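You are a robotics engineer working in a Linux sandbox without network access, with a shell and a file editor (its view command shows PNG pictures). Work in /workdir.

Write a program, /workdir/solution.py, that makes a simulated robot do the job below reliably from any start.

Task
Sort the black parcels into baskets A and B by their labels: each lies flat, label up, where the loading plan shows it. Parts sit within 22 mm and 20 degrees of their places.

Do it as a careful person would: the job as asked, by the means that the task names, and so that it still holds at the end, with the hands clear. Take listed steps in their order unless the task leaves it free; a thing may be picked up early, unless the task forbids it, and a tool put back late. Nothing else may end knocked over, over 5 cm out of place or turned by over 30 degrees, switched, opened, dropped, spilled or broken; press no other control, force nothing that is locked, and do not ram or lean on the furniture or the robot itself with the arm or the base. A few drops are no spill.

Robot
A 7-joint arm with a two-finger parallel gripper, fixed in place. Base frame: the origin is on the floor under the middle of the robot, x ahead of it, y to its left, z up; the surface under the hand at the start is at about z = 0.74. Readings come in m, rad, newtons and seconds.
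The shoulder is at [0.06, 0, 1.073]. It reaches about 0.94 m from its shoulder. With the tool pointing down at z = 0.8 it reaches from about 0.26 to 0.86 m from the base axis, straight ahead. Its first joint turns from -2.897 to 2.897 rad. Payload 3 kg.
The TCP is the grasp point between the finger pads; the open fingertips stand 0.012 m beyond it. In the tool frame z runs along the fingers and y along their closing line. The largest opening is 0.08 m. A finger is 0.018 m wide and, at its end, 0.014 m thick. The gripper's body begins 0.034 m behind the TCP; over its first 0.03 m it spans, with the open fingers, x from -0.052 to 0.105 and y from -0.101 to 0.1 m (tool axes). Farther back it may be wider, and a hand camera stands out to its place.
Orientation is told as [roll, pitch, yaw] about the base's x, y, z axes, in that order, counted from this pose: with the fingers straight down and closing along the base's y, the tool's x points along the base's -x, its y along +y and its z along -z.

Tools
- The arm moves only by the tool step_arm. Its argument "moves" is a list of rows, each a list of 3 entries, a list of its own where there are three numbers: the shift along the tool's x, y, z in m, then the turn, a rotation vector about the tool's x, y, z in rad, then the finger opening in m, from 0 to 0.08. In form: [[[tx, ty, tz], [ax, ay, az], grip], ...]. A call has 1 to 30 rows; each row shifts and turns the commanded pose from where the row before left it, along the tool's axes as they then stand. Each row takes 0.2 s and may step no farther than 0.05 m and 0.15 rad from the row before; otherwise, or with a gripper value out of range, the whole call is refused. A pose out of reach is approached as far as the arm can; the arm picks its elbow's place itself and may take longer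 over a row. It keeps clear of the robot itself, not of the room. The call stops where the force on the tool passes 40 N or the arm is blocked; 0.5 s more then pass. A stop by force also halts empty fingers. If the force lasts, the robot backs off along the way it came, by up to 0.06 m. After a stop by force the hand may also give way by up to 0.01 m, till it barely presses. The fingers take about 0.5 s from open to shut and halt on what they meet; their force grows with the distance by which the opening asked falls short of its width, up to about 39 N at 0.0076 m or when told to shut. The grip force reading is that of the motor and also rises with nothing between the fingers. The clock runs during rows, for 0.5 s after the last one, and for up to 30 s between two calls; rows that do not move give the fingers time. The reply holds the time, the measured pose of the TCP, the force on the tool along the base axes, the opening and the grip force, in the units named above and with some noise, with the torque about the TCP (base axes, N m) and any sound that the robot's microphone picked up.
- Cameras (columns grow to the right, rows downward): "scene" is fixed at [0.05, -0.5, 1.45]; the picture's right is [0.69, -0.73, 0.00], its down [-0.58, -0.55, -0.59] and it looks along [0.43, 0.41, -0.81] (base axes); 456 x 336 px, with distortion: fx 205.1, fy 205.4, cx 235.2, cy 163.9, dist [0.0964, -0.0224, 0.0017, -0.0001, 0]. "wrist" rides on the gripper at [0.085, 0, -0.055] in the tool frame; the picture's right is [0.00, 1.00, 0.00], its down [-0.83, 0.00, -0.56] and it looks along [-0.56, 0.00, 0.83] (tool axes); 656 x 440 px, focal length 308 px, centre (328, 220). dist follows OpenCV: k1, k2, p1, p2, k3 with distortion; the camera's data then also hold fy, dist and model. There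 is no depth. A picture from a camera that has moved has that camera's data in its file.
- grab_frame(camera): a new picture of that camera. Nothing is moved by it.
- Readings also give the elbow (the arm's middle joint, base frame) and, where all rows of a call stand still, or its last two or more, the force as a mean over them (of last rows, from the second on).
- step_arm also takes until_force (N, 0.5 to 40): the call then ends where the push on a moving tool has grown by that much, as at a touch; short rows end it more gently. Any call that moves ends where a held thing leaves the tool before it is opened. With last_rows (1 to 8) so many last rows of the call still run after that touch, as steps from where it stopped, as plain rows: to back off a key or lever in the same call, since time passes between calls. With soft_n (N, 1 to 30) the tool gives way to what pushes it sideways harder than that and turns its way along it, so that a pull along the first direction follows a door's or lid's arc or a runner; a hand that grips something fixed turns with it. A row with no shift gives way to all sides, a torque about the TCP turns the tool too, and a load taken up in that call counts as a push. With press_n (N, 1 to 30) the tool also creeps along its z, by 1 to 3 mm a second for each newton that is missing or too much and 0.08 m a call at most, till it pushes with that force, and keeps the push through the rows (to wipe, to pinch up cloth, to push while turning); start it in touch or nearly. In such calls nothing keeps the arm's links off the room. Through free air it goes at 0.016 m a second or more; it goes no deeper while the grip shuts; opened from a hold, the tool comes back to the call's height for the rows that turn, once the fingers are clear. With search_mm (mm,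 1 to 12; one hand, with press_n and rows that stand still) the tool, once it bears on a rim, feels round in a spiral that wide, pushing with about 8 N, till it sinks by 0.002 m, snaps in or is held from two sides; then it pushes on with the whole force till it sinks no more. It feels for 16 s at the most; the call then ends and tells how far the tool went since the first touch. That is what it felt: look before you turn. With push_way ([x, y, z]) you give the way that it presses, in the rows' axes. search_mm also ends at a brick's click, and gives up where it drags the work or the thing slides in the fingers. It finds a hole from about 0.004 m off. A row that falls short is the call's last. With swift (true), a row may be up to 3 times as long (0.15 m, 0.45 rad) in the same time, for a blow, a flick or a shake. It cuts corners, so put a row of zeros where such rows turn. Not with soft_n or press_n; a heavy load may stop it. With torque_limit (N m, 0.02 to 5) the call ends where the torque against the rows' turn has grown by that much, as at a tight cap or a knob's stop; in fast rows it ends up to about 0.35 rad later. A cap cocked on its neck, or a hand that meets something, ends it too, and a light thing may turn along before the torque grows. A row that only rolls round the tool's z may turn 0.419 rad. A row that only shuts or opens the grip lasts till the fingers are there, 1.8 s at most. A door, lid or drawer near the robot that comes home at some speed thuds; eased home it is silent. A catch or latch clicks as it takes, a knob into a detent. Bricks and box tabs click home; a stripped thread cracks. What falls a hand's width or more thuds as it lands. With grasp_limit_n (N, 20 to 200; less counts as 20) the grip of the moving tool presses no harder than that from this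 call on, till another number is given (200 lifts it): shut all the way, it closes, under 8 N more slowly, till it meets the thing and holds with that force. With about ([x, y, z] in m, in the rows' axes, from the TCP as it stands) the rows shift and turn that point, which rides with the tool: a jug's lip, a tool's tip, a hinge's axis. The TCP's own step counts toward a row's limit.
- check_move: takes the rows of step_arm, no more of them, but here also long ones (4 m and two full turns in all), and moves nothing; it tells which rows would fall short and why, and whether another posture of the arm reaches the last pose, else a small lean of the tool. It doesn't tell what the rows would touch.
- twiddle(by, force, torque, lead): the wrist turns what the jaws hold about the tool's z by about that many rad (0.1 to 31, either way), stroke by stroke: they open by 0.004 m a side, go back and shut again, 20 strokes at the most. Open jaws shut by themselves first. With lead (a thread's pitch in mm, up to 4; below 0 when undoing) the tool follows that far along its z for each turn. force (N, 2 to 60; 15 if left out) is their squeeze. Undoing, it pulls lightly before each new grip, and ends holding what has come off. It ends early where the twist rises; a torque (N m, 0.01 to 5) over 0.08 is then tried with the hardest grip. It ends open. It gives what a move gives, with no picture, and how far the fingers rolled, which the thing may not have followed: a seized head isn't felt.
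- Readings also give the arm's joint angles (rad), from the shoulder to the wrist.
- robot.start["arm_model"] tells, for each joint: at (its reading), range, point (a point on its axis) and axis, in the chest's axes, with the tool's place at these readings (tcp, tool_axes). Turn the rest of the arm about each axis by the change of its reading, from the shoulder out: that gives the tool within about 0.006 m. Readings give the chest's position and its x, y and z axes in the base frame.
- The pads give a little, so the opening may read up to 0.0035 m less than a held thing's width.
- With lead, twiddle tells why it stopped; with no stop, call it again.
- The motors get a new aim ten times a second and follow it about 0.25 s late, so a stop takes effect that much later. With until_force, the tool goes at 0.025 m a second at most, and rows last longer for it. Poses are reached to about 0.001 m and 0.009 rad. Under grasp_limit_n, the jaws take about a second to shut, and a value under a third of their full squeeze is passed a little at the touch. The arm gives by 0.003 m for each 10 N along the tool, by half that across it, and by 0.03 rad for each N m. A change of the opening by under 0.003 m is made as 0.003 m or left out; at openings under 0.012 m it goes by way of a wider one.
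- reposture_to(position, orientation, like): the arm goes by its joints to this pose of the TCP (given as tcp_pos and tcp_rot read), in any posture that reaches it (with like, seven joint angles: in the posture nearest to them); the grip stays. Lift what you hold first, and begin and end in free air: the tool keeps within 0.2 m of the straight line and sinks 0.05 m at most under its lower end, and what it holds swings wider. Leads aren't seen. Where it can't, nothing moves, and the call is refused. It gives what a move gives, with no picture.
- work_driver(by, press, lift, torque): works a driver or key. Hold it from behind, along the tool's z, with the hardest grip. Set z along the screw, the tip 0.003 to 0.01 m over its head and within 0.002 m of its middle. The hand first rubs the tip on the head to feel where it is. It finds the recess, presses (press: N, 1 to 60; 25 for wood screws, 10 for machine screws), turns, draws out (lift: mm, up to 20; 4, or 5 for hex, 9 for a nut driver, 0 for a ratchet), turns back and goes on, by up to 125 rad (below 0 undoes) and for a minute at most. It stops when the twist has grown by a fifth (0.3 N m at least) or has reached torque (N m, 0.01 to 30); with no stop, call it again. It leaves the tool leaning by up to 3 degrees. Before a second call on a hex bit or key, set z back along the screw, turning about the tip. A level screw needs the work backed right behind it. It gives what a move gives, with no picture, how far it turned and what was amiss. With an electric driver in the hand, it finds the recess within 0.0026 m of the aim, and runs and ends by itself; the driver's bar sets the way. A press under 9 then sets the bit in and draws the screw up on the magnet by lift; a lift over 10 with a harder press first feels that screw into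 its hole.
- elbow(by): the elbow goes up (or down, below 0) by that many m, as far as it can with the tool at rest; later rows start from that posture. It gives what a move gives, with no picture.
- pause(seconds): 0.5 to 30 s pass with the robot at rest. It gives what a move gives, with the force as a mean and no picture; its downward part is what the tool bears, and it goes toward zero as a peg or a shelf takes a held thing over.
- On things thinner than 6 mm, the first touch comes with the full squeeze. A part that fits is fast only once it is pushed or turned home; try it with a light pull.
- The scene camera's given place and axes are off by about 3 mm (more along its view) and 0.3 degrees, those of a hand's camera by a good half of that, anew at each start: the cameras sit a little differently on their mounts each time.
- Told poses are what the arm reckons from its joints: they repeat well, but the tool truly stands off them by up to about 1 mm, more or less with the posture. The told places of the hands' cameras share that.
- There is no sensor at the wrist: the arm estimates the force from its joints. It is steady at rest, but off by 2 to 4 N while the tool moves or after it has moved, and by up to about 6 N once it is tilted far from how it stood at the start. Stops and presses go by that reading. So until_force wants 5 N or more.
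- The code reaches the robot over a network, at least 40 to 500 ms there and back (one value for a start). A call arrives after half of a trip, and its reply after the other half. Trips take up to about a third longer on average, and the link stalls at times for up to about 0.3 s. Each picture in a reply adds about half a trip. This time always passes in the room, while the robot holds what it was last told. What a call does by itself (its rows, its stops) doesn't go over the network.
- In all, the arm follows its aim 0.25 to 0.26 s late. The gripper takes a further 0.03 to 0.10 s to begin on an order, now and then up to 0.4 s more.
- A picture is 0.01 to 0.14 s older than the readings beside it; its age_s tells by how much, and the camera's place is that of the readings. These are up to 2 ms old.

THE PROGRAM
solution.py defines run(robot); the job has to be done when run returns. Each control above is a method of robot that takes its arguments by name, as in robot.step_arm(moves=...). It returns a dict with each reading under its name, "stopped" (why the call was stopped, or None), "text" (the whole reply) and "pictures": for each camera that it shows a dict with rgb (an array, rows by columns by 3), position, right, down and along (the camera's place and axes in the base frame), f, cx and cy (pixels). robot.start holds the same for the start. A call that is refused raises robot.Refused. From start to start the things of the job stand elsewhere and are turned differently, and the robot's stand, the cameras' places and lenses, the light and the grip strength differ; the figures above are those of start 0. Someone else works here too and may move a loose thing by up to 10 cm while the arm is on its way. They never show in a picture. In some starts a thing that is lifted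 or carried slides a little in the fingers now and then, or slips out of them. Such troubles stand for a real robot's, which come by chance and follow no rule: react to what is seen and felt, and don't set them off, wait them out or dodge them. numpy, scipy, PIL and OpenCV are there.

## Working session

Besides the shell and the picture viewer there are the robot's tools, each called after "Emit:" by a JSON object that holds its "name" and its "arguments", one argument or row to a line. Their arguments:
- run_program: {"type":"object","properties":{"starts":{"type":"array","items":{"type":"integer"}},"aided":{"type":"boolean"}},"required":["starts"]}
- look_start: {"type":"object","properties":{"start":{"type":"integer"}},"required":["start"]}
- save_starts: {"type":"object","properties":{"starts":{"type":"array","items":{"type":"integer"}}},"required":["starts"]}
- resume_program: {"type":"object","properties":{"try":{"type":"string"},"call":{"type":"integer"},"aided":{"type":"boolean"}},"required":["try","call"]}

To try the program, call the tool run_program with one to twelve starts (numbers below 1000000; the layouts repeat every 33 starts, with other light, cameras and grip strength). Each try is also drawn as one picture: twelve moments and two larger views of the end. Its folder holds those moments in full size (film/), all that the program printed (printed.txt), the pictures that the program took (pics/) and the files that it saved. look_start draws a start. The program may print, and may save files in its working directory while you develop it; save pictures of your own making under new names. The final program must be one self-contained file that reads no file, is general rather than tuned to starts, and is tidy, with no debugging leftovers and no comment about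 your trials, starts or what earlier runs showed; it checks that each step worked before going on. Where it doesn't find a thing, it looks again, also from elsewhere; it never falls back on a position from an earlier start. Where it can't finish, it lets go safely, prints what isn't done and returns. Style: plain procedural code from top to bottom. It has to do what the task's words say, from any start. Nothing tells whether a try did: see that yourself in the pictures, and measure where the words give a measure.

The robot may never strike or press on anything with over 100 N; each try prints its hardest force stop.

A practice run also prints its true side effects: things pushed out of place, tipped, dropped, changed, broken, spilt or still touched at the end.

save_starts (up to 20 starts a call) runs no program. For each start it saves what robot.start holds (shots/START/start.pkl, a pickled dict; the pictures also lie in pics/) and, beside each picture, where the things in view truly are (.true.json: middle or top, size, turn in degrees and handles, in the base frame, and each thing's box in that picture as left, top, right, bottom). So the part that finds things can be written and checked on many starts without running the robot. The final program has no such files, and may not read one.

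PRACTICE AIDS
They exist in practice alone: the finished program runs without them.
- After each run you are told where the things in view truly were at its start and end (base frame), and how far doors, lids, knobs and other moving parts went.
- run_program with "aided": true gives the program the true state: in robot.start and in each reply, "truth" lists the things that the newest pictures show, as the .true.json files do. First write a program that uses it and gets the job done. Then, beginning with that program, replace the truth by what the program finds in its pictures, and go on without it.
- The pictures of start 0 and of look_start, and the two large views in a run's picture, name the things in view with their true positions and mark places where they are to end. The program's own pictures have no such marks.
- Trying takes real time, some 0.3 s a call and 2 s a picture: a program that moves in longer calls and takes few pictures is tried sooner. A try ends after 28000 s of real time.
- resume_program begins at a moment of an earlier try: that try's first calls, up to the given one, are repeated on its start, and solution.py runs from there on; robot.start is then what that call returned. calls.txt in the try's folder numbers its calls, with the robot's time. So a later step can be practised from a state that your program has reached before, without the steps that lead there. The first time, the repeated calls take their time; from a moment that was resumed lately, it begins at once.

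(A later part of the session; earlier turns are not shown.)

Emit:
{"name": "run_program", "arguments": {
  "starts": [10]
}}

```text
start 10: the program ran to its end; ended at 1312 s after 1178 calls; force stops 0; side effects: none; picture: runs/010_start10/film.png
truly, at the start (base frame, m): route parcel middle [0.736, 0.201, 0.752], turned 78.0 degrees; route parcel middle [0.101, 0.628, 0.756], turned -24.0 degrees; route parcel middle [0.632, 0.23, 0.753], turned 23.0 degrees; route parcel middle [0.202, 0.827, 0.754], turned -128.0 degrees; route parcel middle [0.588, 0.063, 0.751], turned -120.0 degrees; route parcel middle [0.316, 0.786, 0.755], turned 59.0 degrees; route parcel middle [0.757, 0.365, 0.757], turned 139.0 degrees; route parcel middle [0.02, 0.835, 0.755], turned 21.0 degrees; route parcel middle [0.022, 0.565, 0.754], turned -3.0 degrees; route parcel middle [0.678, 0.121, 0.75], turned 118.0 degrees; route parcel middle [0.025, 0.72, 0.753], turned 69.0 degrees; route parcel middle [0.172, 0.722, 0.755], turned -71.0 degrees; route parcel middle [0.528, 0.117, 0.752], turned -153.0 degrees; double basket middle [0.339, 0.438, 0.785], turned -45.0 degrees
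truly, at the end (base frame, m): route parcel middle [0.287, 0.629, 0.755], turned -45.0 degrees; route parcel middle [0.356, 0.56, 0.759], turned -45.0 degrees; route parcel middle [0.632, 0.23, 0.753], turned 23.0 degrees; route parcel middle [0.312, 0.519, 0.757], turned -45.0 degrees; route parcel middle [0.193, 0.533, 0.754], turned -45.0 degrees; route parcel middle [0.267, 0.474, 0.758], turned -45.0 degrees; route parcel middle [0.151, 0.49, 0.76], turned -45.0 degrees; route parcel middle [0.02, 0.835, 0.755], turned 21.0 degrees; route parcel middle [0.528, 0.386, 0.757], turned -44.0 degrees; route parcel middle [0.678, 0.121, 0.75], turned 118.0 degrees; route parcel middle [0.021, 0.651, 0.753], turned 38.0 degrees; route parcel middle [0.172, 0.722, 0.755], turned -71.0 degrees; route parcel middle [0.435, 0.291, 0.755], turned -45.0 degrees; double basket middle [0.339, 0.438, 0.785], turned -45.0 degrees; loading plan middle [0.598, 0.607, 0.873], turned -42.0 degrees
truly, parts that move: brown mailer right inner wall turns from 90 (shut) to 0 (open) degrees: 0 at the start, 0 to 0 on the way, 0 at the end
, -45)]
refit [ 0.1 -0.1] -0.6 [0.8 0.5 0.4] 0.0006
Trying again: the hand has no clear way.
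== #1114 t=1252 cpu=105 n=13 carry None [-377.  -76.  753.] yaw 82 up [-0. -0. -1.] size [72. 37. 26.] | [(-374, -56, 759, 82, 45), (405, -104, 796, 142, -45)]
refit [-0.1  0.4] 0.5 [0.6 0.5 0.3] 0.0006
Trying again: the hand has no clear way.
== #1121 t=1258 cpu=106 n=13 carry None [-377.  -75.  753.] yaw 83 up [-0. -0. -1.] size [72. 37. 26.] | [(-375, -56, 759, 83, 45), (405, -104, 796, 143, -45)]
refit [ 0.  -0.1] 0.4 [0.6 0.5 0.3] 0.0006
Trying again: the hand has no clear way.
== #1128 t=1264 cpu=107 n=13 carry None [-377.  -75.  753.] yaw 83 up [-0. -0. -1.] size [72. 37. 26.] | [(-375, -56, 759, 83, 45), (405, -104, 796, 143, -45)]
refit [-0.1 -0.4] -0.8 [0.9 0.4 0.4] 0.0006
Trying again: the hand has no clear way.
== #1135 t=1270 cpu=108 n=13 carry None [-377.  -76.  753.] yaw 82 up [-0. -0. -1.] size [72. 37. 26.] | [(-374, -56, 759, 82, 45), (405, -104, 796, 142, -45)]
refit [0.5 0.2] 0.6 [0.6 0.5 0.3] 0.0006
Trying again: the hand has no clear way.
== #1142 t=1277 cpu=109 n=13 carry None [-377.  -75.  753.] yaw 83 up [-0. -0. -1.] size [72. 37. 26.] | [(-374, -56, 759, 83, 45), (405, -104, 796, 143, -45)]
refit [-0.5 -0.4] -0.7 [0.8 0.5 0.4] 0.0006
Trying again: the hand has no clear way.
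== #1149 t=1283 cpu=110 n=13 carry None [-377.  -76.  753.] yaw 82 up [-0. -0. -1.] size [72. 37. 26.] | [(-374, -56, 759, 82, 45), (405, -104, 796, 142, -45)]
refit [0.1 0.4] 0.5 [0.8 0.5 0.4] 0.0005
Trying again: the hand has no clear way.
== #1156 t=1289 cpu=111 n=13 carry None [-377.  -75.  753.] yaw 83 up [-0. -0. -1.] size [72. 37. 26.] | [(-375, -56, 759, 83, 45), (405, -104, 796, 143, -45)]
refit [ 0.2 -0.2] 0.3 [0.6 0.5 0.3] 0.0006
Trying again: the hand has no clear way.
== #1163 t=1296 cpu=112 n=13 carry None [-377.  -75.  753.] yaw 83 up [-0. -0. -1.] size [72. 37. 26.] | [(-375, -56, 759, 83, 45), (405, -104, 796, 143, -45)]
refit [-0.2  0. ] -0.8 [0.7 0.5 0.4] 0.0006
Trying again: the hand has no clear way.
== #1170 t=1302 cpu=112 n=13 carry None [-377.  -76.  753.] yaw 82 up [-0. -0. -1.] size [72. 37. 26.] | [(-374, -56, 759, 82, 45), (405, -104, 796, 142, -45)]
refit [0.1 0.1] 0.5 [0.9 0.4 0.4] 0.0006
Trying again: the hand has no clear way.
END # 1178 t 1312.3 cpu 113
A1 -1,1,-0 | A2 1,1,0 | A4 -1,6,-0 | A5 -1,-4,-0 | A6 -1,6,-1 | A7 1,-0,0 | B1 -582,-42,66 | B2 0,0,1 | B3 389,-18,163 | B5 -394,115,-27 | B6 1,-4,0 | 
Not in place: A3, B1, B3, B4, B5.
```

```bash
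cd /workdir && head -90 runs/010_start10/printed.txt | cut -c1-260
```

```text
basket [  0.3385   0.4391 -44.8921] [ 0.   0.3 -2.9 -1.4  5.3  0.1] 1.0 tags 1.53
blob [ 0.0225  0.7202 68.3344  0.0716  0.0366  0.0262] 0.002 (0, 1, 2) 2 [0.6, np.float32(0.49)]
blob [ 0.6315  0.2328 22.3537  0.0656  0.0369  0.023 ] 0.0008 (0, 1, 2) 4 [0.6, np.float32(0.3)]
== #43 t=55 cpu=4 n=13 stow B2 [-314. -136.  753.] yaw 42 up [0. 0. 1.] size [71. 41. 27.] | [(-314, -136, 756, 42, 0), (170, 27, 759, 0, 0)]
in hand: no label
hover rim [ 0.1 -0.5 -0. ] 0.94
   #56 stopped: stopped in row 17: the force on the tool changed by as much as was asked; the commanded pose now lies on the row's line, as far along as the tool got [0.4771, 0.3369, 0.7595] [1.0, 1.0, -1.6]
== #65 t=88 cpu=5 n=13 push B2 [170.  26. 757.] yaw 0 up [0. 0. 1.] size [71. 41. 28.] | [(169, -27, 759, 0, 0), (169, 27, 759, 0, 0), (169, -1, 759, 0, 0), (169, 27, 759, 0, 0)]
== #80 t=112 cpu=6 n=13 stow A2 [-302.  -34.  755.] yaw 21 up [0. 0. 1.] size [76. 44. 30.] | [(-311, -37, 756, 21, 0), (-85, 27, 759, 0, 0)]
in hand: no label
hover rim [ 1.7 -1.9 -0.3] 0.92
   #93 stopped: stopped in row 17: the force on the tool changed by as much as was asked; the commanded pose now lies on the row's line, as far along as the tool got [0.2971, 0.5173, 0.7593] [0.3, 0.5, 0.0]
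== #102 t=143 cpu=7 n=13 push A2 [-74.  27. 758.] yaw 0 up [0. 0. 1.] size [76. 44. 30.] | [(-75, -27, 759, 0, 0), (-76, 27, 759, 0, 0), (-76, -1, 759, 0, 0), (-76, 27, 759, 0, 0)]
== #117 t=167 cpu=8 n=13 stow A1 [448. 114. 752.] yaw 123 up [0. 0. 1.] size [84. 42. 24.] | [(448, 114, 756, -57, 0), (-170, 26, 759, -180, 0)]
in hand: no label
hover rim [0.3 1.  0.1] 1.0
   #131 stopped: stopped in row 17: the force on the tool changed by as much as was asked; the commanded pose now lies on the row's line, as far along as the tool got [0.2369, 0.5777, 0.7597] [0.2, 2.0, 1.3]
== #140 t=203 cpu=9 n=13 push A1 [-171.   27.  755.] yaw 0 up [0. 0. 1.] size [84. 42. 23.] | [(-170, -27, 759, -180, 0), (-169, 27, 759, -180, 0), (-169, -1, 759, -180, 0), (-169, 27, 759, -180, 0)]
== #155 t=228 cpu=9 n=13 stow B6 [361. -94. 752.] yaw -107 up [0. 0. 1.] size [81. 43. 25.] | [(361, -94, 756, -107, 0), (170, -26, 759, 0, 0)]
in hand: no label
hover rim [-0.1  0.1  0.1] 0.97
   #169 stopped: stopped in row 17: the force on the tool changed by as much as was asked; the commanded pose now lies on the row's line, as far along as the tool got [0.4406, 0.2998, 0.7601] [0.3, 1.0, -1.6]
== #178 t=265 cpu=10 n=13 push B6 [171. -26. 755.] yaw 0 up [0. 0. 1.] size [81. 43. 24.] | [(170, 17, 759, 0, 0), (169, -2, 759, 0, 0)]
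== #190 t=284 cpu=12 n=13 carry A4 [-372.  178.  753.] yaw -83 up [0. 0. 1.] size [86. 40. 26.] | [(-369, 159, 759, -83, 18), (366, -38, 759, 37, 18)]
   #202 stopped: stopped in row 9: the force on the tool changed by as much as was asked; the commanded pose now lies on the row's line, as far along as the tool got [0.5708, 0.1542, 0.759] [0.2, 1.6, 0.0]
== #211 t=323 cpu=12 n=13 stow A4 [350. -50. 753.] yaw 37 up [0. 0. 1.] size [86. 40. 26.] | [(350, -50, 756, 37, 0), (-75, 27, 759, 0, 0)]
in hand: no label
hover rim [ 1.6 -2.  -0.4] 0.96
   #224 stopped: stopped in row 17: the force on the tool changed by as much as was asked; the commanded pose now lies on the row's line, as far along as the tool got [0.3033, 0.5117, 0.7588] [-1.0, 1.1, 0.2]
== #233 t=352 cpu=14 n=13 push A4 [-76.  27. 756.] yaw 0 up [0. 0. 1.] size [86. 40. 26.] | [(-76, -15, 759, 0, 0), (-76, 3, 759, 0, 0)]
== #245 t=371 cpu=15 n=13 carry A6 [-261.  230.  754.] yaw 104 up [0. 0. 1.] size [78. 36. 29.] | [(-261, 230, 759, -76, 18), (-350, -100, 759, -136, 18)]
   #258 stopped: stopped in row 9: the force on the tool changed by as much as was asked; the commanded pose now lies on the row's line, as far along as the tool got [0.0201, 0.6156, 0.7589] [0.8, 0.8, -0.6]
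== #267 t=408 cpu=16 n=13 stow A6 [-350. -100.  754.] yaw 44 up [0. 0. 1.] size [78. 36. 29.] | [(-350, -100, 756, 44, 0), (-75, -27, 759, 0, 0)]
in hand: no label
hover rim [ 2.1 -2.5 -0.4] 0.57
   #281 stopped: stopped in row 17: the force on the tool changed by as much as was asked; the commanded pose now lies on the row's line, as far along as the tool got [0.266, 0.473, 0.7598] [2.1, 1.5, 0.4]
== #290 t=441 cpu=18 n=13 carry None [-423.  -24.  753.] yaw 113 up [ 0.  0. -1.] size [72. 37. 26.] | [(-423, -24, 756, -67, 0), (-375, -75, 756, -97, 0)]
refit [1.6 0.2] 0.7 [0.6 0.3 0.3] 0.0006
   #301 stopped: stopped in row 9: the force on the tool changed by as much as was asked; the commanded pose now lies on the row's line, as far along as the tool got [0.0199, 0.6515, 0.756] [0.8, 0.2, -1.2]
refit [-0.9 -1.3] -1.2 [0.9 0.4 0.2] 0.0006
== #310 t=475 cpu=19 n=13 carry A7 [347. 243. 757.] yaw -176 up [0. 0. 1.] size [67. 42. 33.] | [(348, 233, 759, 94, -18), (358, -94, 759, -146, -18)]
   #320 stopped: stopped in row 10: the force on the tool changed by as much as was asked; the commanded pose now lies on the row's line, as far along as the tool got [0.5263, 0.1184, 0.7593] [-0.4, 1.9, 0.3]
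== #329 t=506 cpu=20 n=13 stow A7 [ 351. -100.  757.] yaw -56 up [0. 0. 1.] size [67. 42. 33.] | [(351, -100, 757, 124, 0), (-170, -27, 760, -180, 0)]
in hand: no label
hover rim [-0.6  0.5  0.1] 1.0
   #342 stopped: stopped in row 17: the force on the tool changed by as much as was asked; the commanded pose now lies on the row's line, as far along as the tool got [0.1996, 0.5405, 0.761] [0.3, 1.3, 1.9]
== #351 t=538 cpu=22 n=13 push A7 [-170.  -26.  759.] yaw -1 up [0. 0. 1.] size [67. 42. 32.] | [(-169, 27, 759, -180, 0), (-170, -27, 759, -180, 0), (-170, 2, 759, -180, 0), (-170, -27, 759, -180, 0)]
== #366 t=562 cpu=22 n=13 stow A5 [442. -89. 751.] yaw -75 up [0. 0. 1.] size [72. 45. 21.] | [(442, -89, 756, 105, 0), (-170, -19, 759, -180, 0)]
in hand: no label
hover rim [-0.8  0.4 -0.1] 1.0
   #379 stopped: stopped in row 17: the force on the tool changed by as much as was asked; the commanded pose now lies on the row's line, as far along as the tool got [0.2041, 0.5463, 0.7591] [-1.8, 1.1, 0.2]
== #388 t=595 cpu=24 n=13 push A5 [-171.  -18.  754.] yaw 0 up [0. 0. 1.] size [72. 45. 21.] | [(-169, 26, 759, -180, 0), (-169, -1, 759, -180, 0)]
== #400 t=614 cpu=25 n=13 carry None [-376.  -75.  753.] yaw 82 up [-0. -0. -1.] size [72. 37. 26.] | [(-373, -56, 759, 82, 45), (445, -77, 796, 22, -45)]
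refit [-0.8  0.9] 0.8 [0.7 0.5 0.3] 0.0006
Trying again: the hand has no clear way.
== #407 t=624 cpu=26 n=13 carry None [-377.  -75.  753.] yaw 83 up [-0. -0. -1.] size [72. 37. 26.] | [(-374, -56, 759, 83, 45), (405, -104, 796, 143, -45)]
refit [-0.3  0. ] -0.6 [0.8 0.5 0.4] 0.0006
Trying again: the hand has no clear way.
== #414 t=630 cpu=26 n=13 carry None [-377.  -76.  753.] yaw 82 up [-0. -0. -1.] size [72. 37. 26.] | [(-374, -56, 759, 82, 45), (405, -104, 796, 142, -45)]
refit [-0.   0.1] 0.6 [0.8 0.4 0.4] 0.0006
Trying again: the hand has no clear way.
== #421 t=636 cpu=27 n=13 carry None [-377.  -76.  753.] yaw 83 up [-0. -0. -1.] size [72. 37. 26.] | [(-375, -56, 759, 83, 45), (405, -104, 796, 143, -45)]
refit [0.3 0.2] 0.1 [0.5 0.5 0.3] 0.0006
Trying again: the hand has no clear way.
== #428 t=642 cpu=28 n=13 carry None [-377.  -75.  753.] yaw 83 up [-0. -0. -1.] size [72. 37. 26.] | [(-375, -56, 759, 83, 45), (405, -104, 796, 143, -45)]
refit [-0.1 -0.3] -0.1 [0.9 0.5 0.4] 0.0006
Trying again: the hand has no clear way.
== #435 t=648 cpu=29 n=13 carry None [-377.  -76.  753.] yaw 83 up [-0. -0. -1.] size [72. 37. 26.] | [(-375, -56, 759, 83, 45), (405, -104, 796, 143, -45)]
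refit [0.2 0.2] 0.1 [0.6 0.5 0.3] 0.0006
Trying again: the hand has no clear way.
== #442 t=655 cpu=29 n=13 carry None [-377.  -75.  753.] yaw 83 up [-0. -0. -1.] size [72. 37. 26.] | [(-375, -56, 759, 83, 45), (405, -104, 796, 143, -45)]
refit [-0.1 -0.2] -0.6 [0.8 0.5 0.4] 0.0006
Trying again: the hand has no clear way.
== #449 t=661 cpu=30 n=13 carry None [-377.  -76.  753.] yaw 82 up [-0. -0. -1.] size [72. 37. 26.] | [(-374, -56, 759, 82, 45), (405, -104, 796, 142, -45)]
refit [0.1 0.3] 0.7 [0.5 0.6 0.3] 0.0005
Trying again: the hand has no clear way.
== #456 t=667 cpu=31 n=13 carry None [-377.  -75.  753.] yaw 83 up [-0. -0. -1.] size [72. 37. 26.] | [(-375, -56, 759, 83, 45), (405, -104, 796, 143, -45)]
refit [-0.3 -0.3] -0.1 [0.7 0.4 0.4] 0.0006
Trying again: the hand has no clear way.
== #463 t=673 cpu=32 n=13 carry None [-377.  -76.  753.] yaw 83 up [-0. -0. -1.] size [72. 37. 26.] | [(-375, -56, 759, 83, 45), (405, -104, 796, 143, -45)]
refit [ 0.2 -0. ] -0.8 [0.7 0.5 0.4] 0.0006
Trying again: the hand has no clear way.
== #470 t=679 cpu=32 n=13 carry None [-377.  -76.  753.] yaw 82 up [-0. -0. -1.] size [72. 37. 26.] | [(-374, -56, 759, 82, 45), (405, -104, 796, 142, -45)]
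refit [0.  0.1] 0.5 [0.6 0.4 0.3] 0.0006
Trying again: the hand has no clear way.
== #477 t=685 cpu=33 n=13 carry None [-377.  -75.  753.] yaw 83 up [-0. -0. -1.] size [72. 37. 26.] | [(-374, -56, 759, 83, 45), (405, -104, 796, 143, -45)]
refit [-0.2 -0. ] 0.2 [0.7 0.6 0.4] 0.0006
Trying again: the hand has no clear way.
== #484 t=691 cpu=34 n=13 carry None [-377.  -76.  753.] yaw 83 up [-0. -0. -1.] size [72. 37. 26.] | [(-375, -56, 759, 83, 45), (405, -104, 796, 143, -45)]
refit [-0.  -0.1] 0.1 [0.9 0.5 0.4] 0.0006
```

View /workdir/runs/010_start10/film.png

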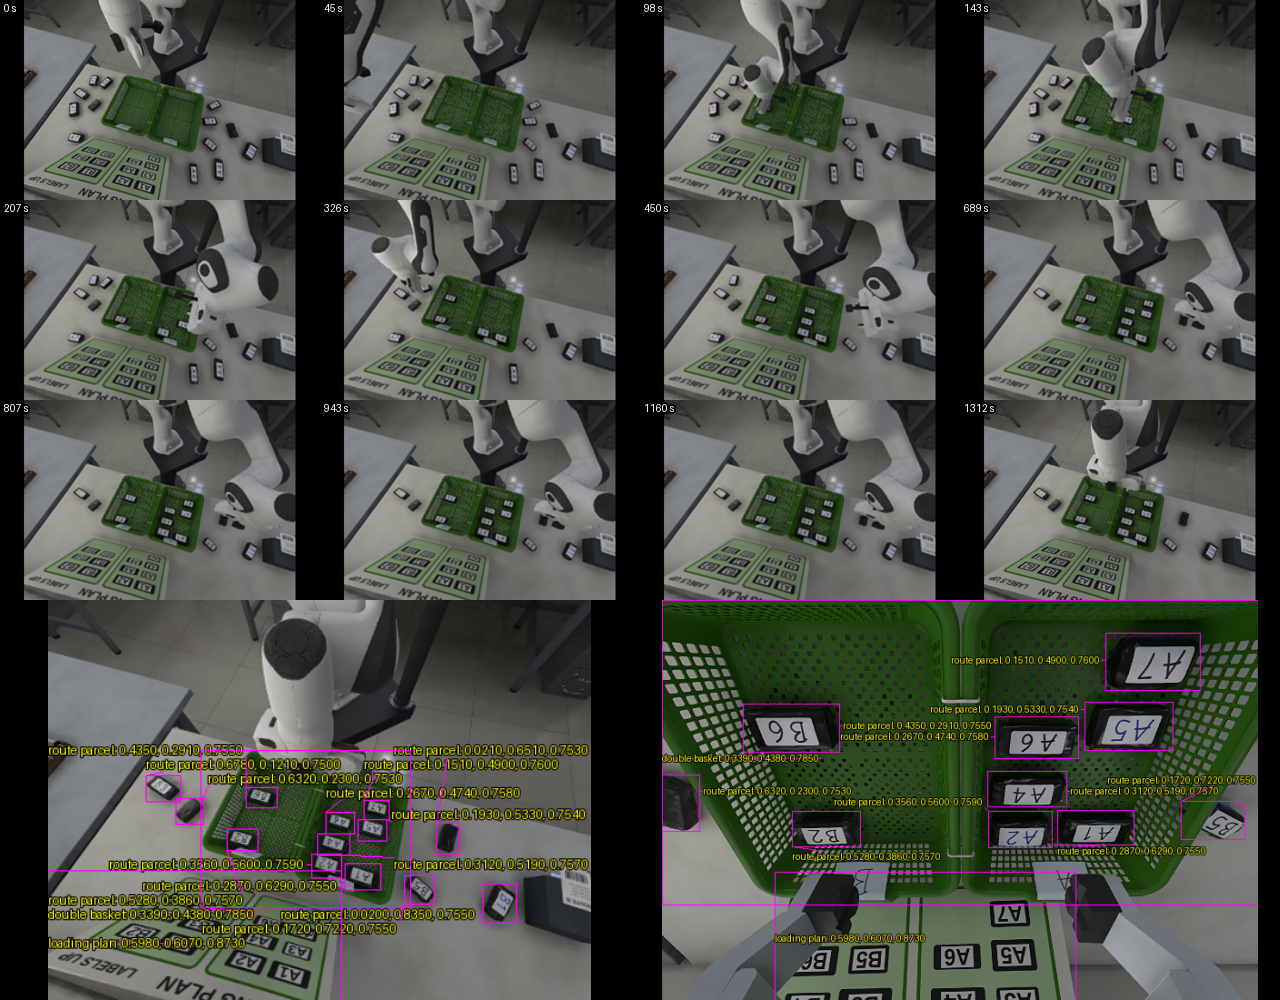

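```bash
cd /workdir && ls && wc -l src/* && cat build.sh && cat dev/log.py && cat src/10_head.py src/20_geom.py
```

```text
build.sh
built.py
collect.py
data
dev
exp_base.py
lib.py
pics
runs
sheet.py
shots
solution.py
src
start0
t_b.py
t_basket0.py
t_cal.py
t_col.py
t_dark.py
t_lab.py
t_meas.py
t_p.py
t_q.py
t_r.py
t_rim.py
t_s.py
util.py
v
   60 src/10_head.py
  184 src/20_geom.py
  100 src/30_read.py
  102 src/40_arm.py
  103 src/50_baskets.py
   74 src/55_plan.py
  217 src/60_parcels.py
  104 src/65_room.py
  143 src/68_look.py
  261 src/70_steps.py
  184 src/80_act.py
   57 src/90_main.py
 1589 total
#!/bin/bash
# build.sh dev | final
cd /workdir
if [ "$1" = final ]; then cat src/*.py | grep -v '# DEV$' | python3 -c "import sys,re;print(re.sub(r'\n{4,}','\n\n\n',sys.stdin.read()).rstrip())" > solution.py
else cat src/*.py dev/log.py > solution.py; fi
python3 -c "import ast;ast.parse(open('solution.py').read())"; python3 -m pyflakes solution.py 2>/dev/null; wc -l solution.py

SIZES=dict(A1=(.084,.042,.023),A2=(.076,.044,.032),A3=(.066,.038,.025),A4=(.086,.04,.028),A5=(.072,.045,.021),A6=(.078,.036,.029),A7=(.068,.042,.034),B1=(.082,.044,.03),B2=(.07,.04,.027),B3=(.086,.045,.021),B4=(.074,.037,.026),B5=(.066,.041,.031),B6=(.08,.043,.024))
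import time, pickle, traceback
np.set_printoptions(suppress=True, linewidth=200)
class Spy:
    def __init__(s,robot): s.r=robot; s.start=robot.start; s.Refused=robot.Refused; s.n=0; s.T={}
    def __getattr__(s,name):
        def call(**k):
            s.n+=1; out=getattr(s.r,name)(**k)
            if out.get('stopped'): print(f'   #{s.n} stopped:',out['stopped'],out.get('tcp_pos'),out.get('contact_force'))
            if name=='check_move' and 'row ' in str(out.get('would fall short','')): print(f'   #{s.n} short:',str(out['would fall short'])[:110])
            for t in out.get('truth') or []:
                if 'parcel' in t['name']: s.T[[c for c,v in SIZES.items() if sorted(v)==sorted(t['size'])][0]]=t
                else: s.T[t['name']]=t
            return out
        return call
def dev_start(job):
    job.robot=Spy(job.robot); job.t0=time.process_time(); job.states=[]
def dev_dump(job):
    P=[Record(**{k:v for k,v in vars(p).items() if k!='view'},view=None) for p in job.parcels]
    job.states.append(dict(n=job.robot.n,basket=job.basket,board=job.board,clutter=job.clutter,parcels=P,pose=job.pose,table=getattr(job,'table',None),places={c:changed(p,sightings=[]) for c,p in job.places.items()},camera_fix=job.camera_fix))
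    pickle.dump(job.states,open('states.pkl','wb'))
def dev_step(job,step):
    dev_dump(job)
    head=f"== #{job.robot.n} t={job.reading['t']:.0f} cpu={time.process_time()-job.t0:.0f} n={len(job.parcels)}"
    if step is None: print(head,'check'); return
    p=step.parcel; uv=lambda q:(to_basket(job,q[:3])*1e3).round()
    print(head,step.action.__name__,p.code,uv(p.centre),'yaw',round(wrap(heading(p.axes[:,0])-job.basket[2])),'up',p.axes[2].round(2),'size',(p.size*1e3).round(),'|',[(*uv(q).astype(int).tolist(),round(wrap(q[3]-job.basket[2])),round(q[4])) for q in step.poses])
def dev_end(job):
    dev_dump(job)
    print('END #',job.robot.n,'t',job.reading['t'],'cpu',round(time.process_time()-job.t0))
    for p in sorted(job.parcels,key=lambda p:p.code or ''):
        if p.code:
            e=misplacement(job,p); print(f'{p.code} {e[0]*1e3:.0f},{e[1]*1e3:.0f},{e[2]:.0f}',end=' | ')
    print()
"""Sorts the black parcels into baskets A and B as the loading plan shows them.

The robot finds the baskets, reads the plan and surveys the table with its hand
camera. It then loads one parcel after the other, end rows first. The hand is too
wide to reach the ends of a basket, so a parcel for an end row is set down in the
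middle and pushed home. A parcel that cannot be gripped is dragged clear, and one
whose label is not up is turned over in quarter turns.

Lengths are in metres and angles in degrees.
"""
from collections import Counter
from itertools import islice, permutations, product
from types import SimpleNamespace as Record

import cv2
import numpy as np
from scipy.optimize import least_squares
from scipy.spatial import KDTree
from scipy.spatial.transform import Rotation

TABLE = 0.74
UP = np.array([0.0, 0.0, 1.0])

# The two baskets stand side by side. In their frame u runs across both of them to
# the right, v away from the robot and the origin lies on the table between them.
BASKET_PITCH = 0.245
BASKET_FLOOR = TABLE + 0.003
BASKET_TOP = TABLE + 0.089
RIM_EDGE = TABLE + 0.078
RIM_HALF = np.array([0.119, 0.153])
MOUTH_HALF = np.array([0.109, 0.136])
FLOOR_HALF = np.array([0.097, 0.126])
BASKET_CORNER = 0.03
HAND_PLAY = np.array([0.047, 0.027])
END_ROW = 0.05

CAMERA_ON_TOOL = np.array([0.085, 0.0, -0.055])
SIGHT_LINE = np.array([-0.42, 0.0, 0.908])
TOOL_DOWN = np.diag([-1.0, 1.0, -1.0])
FINGER_TIP = 0.012
FINGER_THICK = 0.0145
FINGER_TAPER = 0.12
FINGER_HALF = 0.009
FINGER_PARTS = [(-0.007, FINGER_TIP, 0.016), (-0.02, -0.007, 0.019), (-0.034, -0.02, 0.027)]
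RELEASE_PLAY = 0.006
WIDEST = 0.08
GRIP_FORCE = 22

USUAL_HEIGHT = 0.027
CLUTTER_TOP = TABLE + 0.08
ALL_CODES = [letter + digit for letter in "AB" for digit in "123456789"]


class Mishap(Exception):
    """A step did not go as planned."""


class Replan(Exception):
    """A closer look has shown that a step has to be planned anew."""


# ---------------------------------------------------------------- geometry

def wrap(angle, period=360):
    return (angle + period / 2) % period - period / 2


def heading(vector):
    return np.degrees(np.arctan2(vector[1], vector[0]))


def direction(yaw):
    return np.array([np.cos(np.radians(yaw)), np.sin(np.radians(yaw)), 0.0])


def turned(yaw):
    return np.column_stack([direction(yaw), direction(yaw + 90), UP])


def unit(vector):
    return vector / np.maximum(np.linalg.norm(vector, axis=-1, keepdims=True), 1e-12)


def at_height(points, z):
    points = np.asarray(points)[..., :2]
    return np.concatenate([points, np.full_like(points[..., :1], z, float)], -1)


def level_distance(first, second):
    return np.linalg.norm((first - second)[..., :2], axis=-1)


def grid(*axes):
    return np.stack(np.meshgrid(*axes, indexing="ij"), -1).reshape(-1, len(axes))


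def box_corners(low, high):
    return grid(*zip(low, high))


def box_surface(half, step):
    axes = [np.linspace(-h, h, int(2 * h / step) + 2) for h in half]
    points = grid(*axes)
    return points[(np.abs(points) > np.asarray(half) - 1e-9).any(1)]


def rounded_outline(half, radius, step):
    """Points along a rectangle with rounded corners, and their outward normals."""
    core = np.asarray(half) - radius
    points, normals = [], []
    for axis, sign in product((0, 1), (-1, 1)):
        for along in np.arange(-core[1 - axis], core[1 - axis], step):
            points.append(np.roll([sign * core[axis], along], axis))
            normals.append(np.roll([sign, 0.0], axis))
    for angle in np.arange(1, 360, np.degrees(step / radius)):
        normals.append(direction(angle)[:2])
        points.append(np.sign(normals[-1]) * core)
    return np.array(points) + radius * np.array(normals), np.array(normals)


def changed(record, **fields):
    return Record(**{**vars(record), **fields})


# ---------------------------------------------------------------- pictures

def make_view(picture):
    """A picture with its camera. Blocked marks what the hand covers, hidden where no parcel can show."""
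    rgb = np.asarray(picture["rgb"], np.float32)
    smooth = cv2.GaussianBlur(rgb, (0, 0), 0.8)
    bright = smooth.max(-1) + 8
    hue = (smooth[..., 1] - np.maximum(smooth[..., 0], smooth[..., 2])) / bright
    hue -= np.median(np.append(hue[hue < 0.08], 0))
    return Record(
        position=np.array(picture["position"], float),
        axes=np.array([picture[key] for key in ("right", "down", "along")], float),
        focus=np.array([picture["f"], picture.get("fy", picture["f"])]),
        centre=np.array([picture["cx"], picture["cy"]]) - 0.5,
        distortion=picture.get("dist"),
        grey=rgb[..., :2].mean(-1), bright=bright, hue=hue, green=hue * bright,
        blocked=np.zeros(hue.shape, np.uint8), hidden=np.zeros(hue.shape, np.uint8))


def project(view, points):
    """Pixels of base frame points; those beside or behind the camera fall far outside."""
    local = (np.asarray(points) - view.position) @ view.axes.T
    flat = local[..., :2] / np.maximum(local[..., 2:], 1e-3)
    if view.distortion is not None:
        square = np.minimum((flat ** 2).sum(-1, keepdims=True), 4.0)
        flat = flat * (1 + view.distortion[0] * square + view.distortion[1] * square ** 2)
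    return np.clip(view.centre + view.focus * flat, -2e4, 2e4)


def corrected(view, fix):
    """The view as taken by a camera that is shifted and turned a little on its mount."""
    axes = Rotation.from_rotvec(fix[3:]).as_matrix() @ view.axes
    return changed(view, position=view.position + fix[:3] @ view.axes, axes=axes)


def silhouette(view, points):
    """The part of the picture that the convex hull of the points fills."""
    mask = np.zeros(view.grey.shape, np.uint8)
    points = points[(points - view.position) @ view.axes[2] > 0.01]
    if len(points) > 2:
        cv2.fillConvexPoly(mask, cv2.convexHull(np.int32(np.rint(project(view, points)))), 1)
    return mask


def outlines_of(mask, speck):
    """Outlines of a mask's parts without specks and threads, the largest first."""
    mask = cv2.morphologyEx(np.uint8(mask), cv2.MORPH_OPEN, np.ones((speck, speck)))
    outlines = cv2.findContours(mask, cv2.RETR_EXTERNAL, cv2.CHAIN_APPROX_NONE)[0]
    return sorted((outline[:, 0] for outline in outlines), key=cv2.contourArea, reverse=True)


def rays(view, pixels):
    return (np.asarray(pixels) - view.centre) / view.focus @ view.axes[:2] + view.axes[2]


def on_level(view, pixels, z):
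    sight = rays(view, pixels)
    return view.position + sight * (z - view.position[2]) / np.minimum(sight[..., 2:], -1e-3)


def sample(image, pixels, outside=0.0):
    flat = np.asarray(pixels, np.float32).reshape(-1, 2)
    padded = np.pad(flat, ((0, -len(flat) % 512 + 512), (0, 0))).reshape(-1, 512, 2)
    values = cv2.remap(image, padded, None, cv2.INTER_LINEAR, borderValue=outside)
    return values.ravel()[:len(flat)].reshape(np.shape(pixels)[:-1])


def triangulate(views, pixels):
    """The points that the views show at these pixels, and by how much the worst line of sight misses."""
    sight = np.array([unit(rays(view, seen)) for view, seen in zip(views, pixels)])
    across = np.eye(3) - sight[..., :, None] * sight[..., None, :]
    eyes = np.array([view.position for view in views])
    pull = np.einsum("vpij,vj->pi", across, eyes)
    points = np.linalg.solve(across.sum(0) + 1e-9 * np.eye(3), pull[..., None])[..., 0]
    return points, np.linalg.norm(np.cross(points - eyes[:, None], sight), axis=-1).max()


def falling_edges(image, pixels, normals, reach):
    """Where the image falls most steeply along each normal, and the levels on both sides."""
    steps = np.arange(-reach - 2, reach + 2.01, 0.5)
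    profile = sample(image, pixels[:, None] + steps[:, None] * normals[:, None])
    fall = np.maximum(profile[:, 2:-6] + profile[:, 3:-5] - profile[:, 5:-3] - profile[:, 6:-2], 1e-3)
    steps = steps[4:-4]
    peak = np.argmax(fall * (1 - 0.4 * (steps / reach) ** 2), axis=1)
    weight = fall ** 2 * (np.abs(steps - steps[peak, None]) < 1.3)
    rows = np.arange(len(peak))
    return (weight @ steps) / weight.sum(1), profile[rows, peak], profile[rows, peak + 8]


def fit_quad(image, outline):
    """The four sharp corners of a bright four-sided patch, clockwise in the picture."""
    hull = cv2.convexHull(outline).astype(np.float32)
    if len(hull) < 4:
        return None
    quad = cv2.approxPolyN(hull, 4).reshape(-1, 2).astype(float)
    if len(quad) != 4 or cv2.contourArea(outline) < 0.7 * cv2.contourArea(np.float32(quad)):
        return None
    if cv2.contourArea(np.float32(quad), True) < 0:
        quad = quad[::-1]
    for reach in (3.0, 1.5):
        lines = []
        for start, end in zip(quad, np.roll(quad, -1, 0)):
            if np.linalg.norm(end - start) < 6:
                return None
            normals = np.tile(unit(end - start)[::-1] * [1, -1], (16, 1))
            points = np.linspace(start, end, 22)[3:-3]
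            points += falling_edges(image, points, normals, reach)[0][:, None] * normals
            dx, dy, x, y = cv2.fitLine(np.float32(points), cv2.DIST_L1, 0, 0.01, 0.01).ravel()
            lines.append([dy, -dx, dx * y - dy * x])
        meet = np.cross(np.roll(lines, 1, 0), lines)
        if np.abs(meet[:, 2]).min() < 0.2:
            return None
        quad = (meet[:, :2] / meet[:, 2:]).astype(float)
    return quad


def straightened(image, quad, width, height):
    frame = np.float32([[0, 0], [width, 0], [width, height], [0, height]]) - 0.5
    return cv2.warpPerspective(image, cv2.getPerspectiveTransform(np.float32(quad), frame), (width, height))
```

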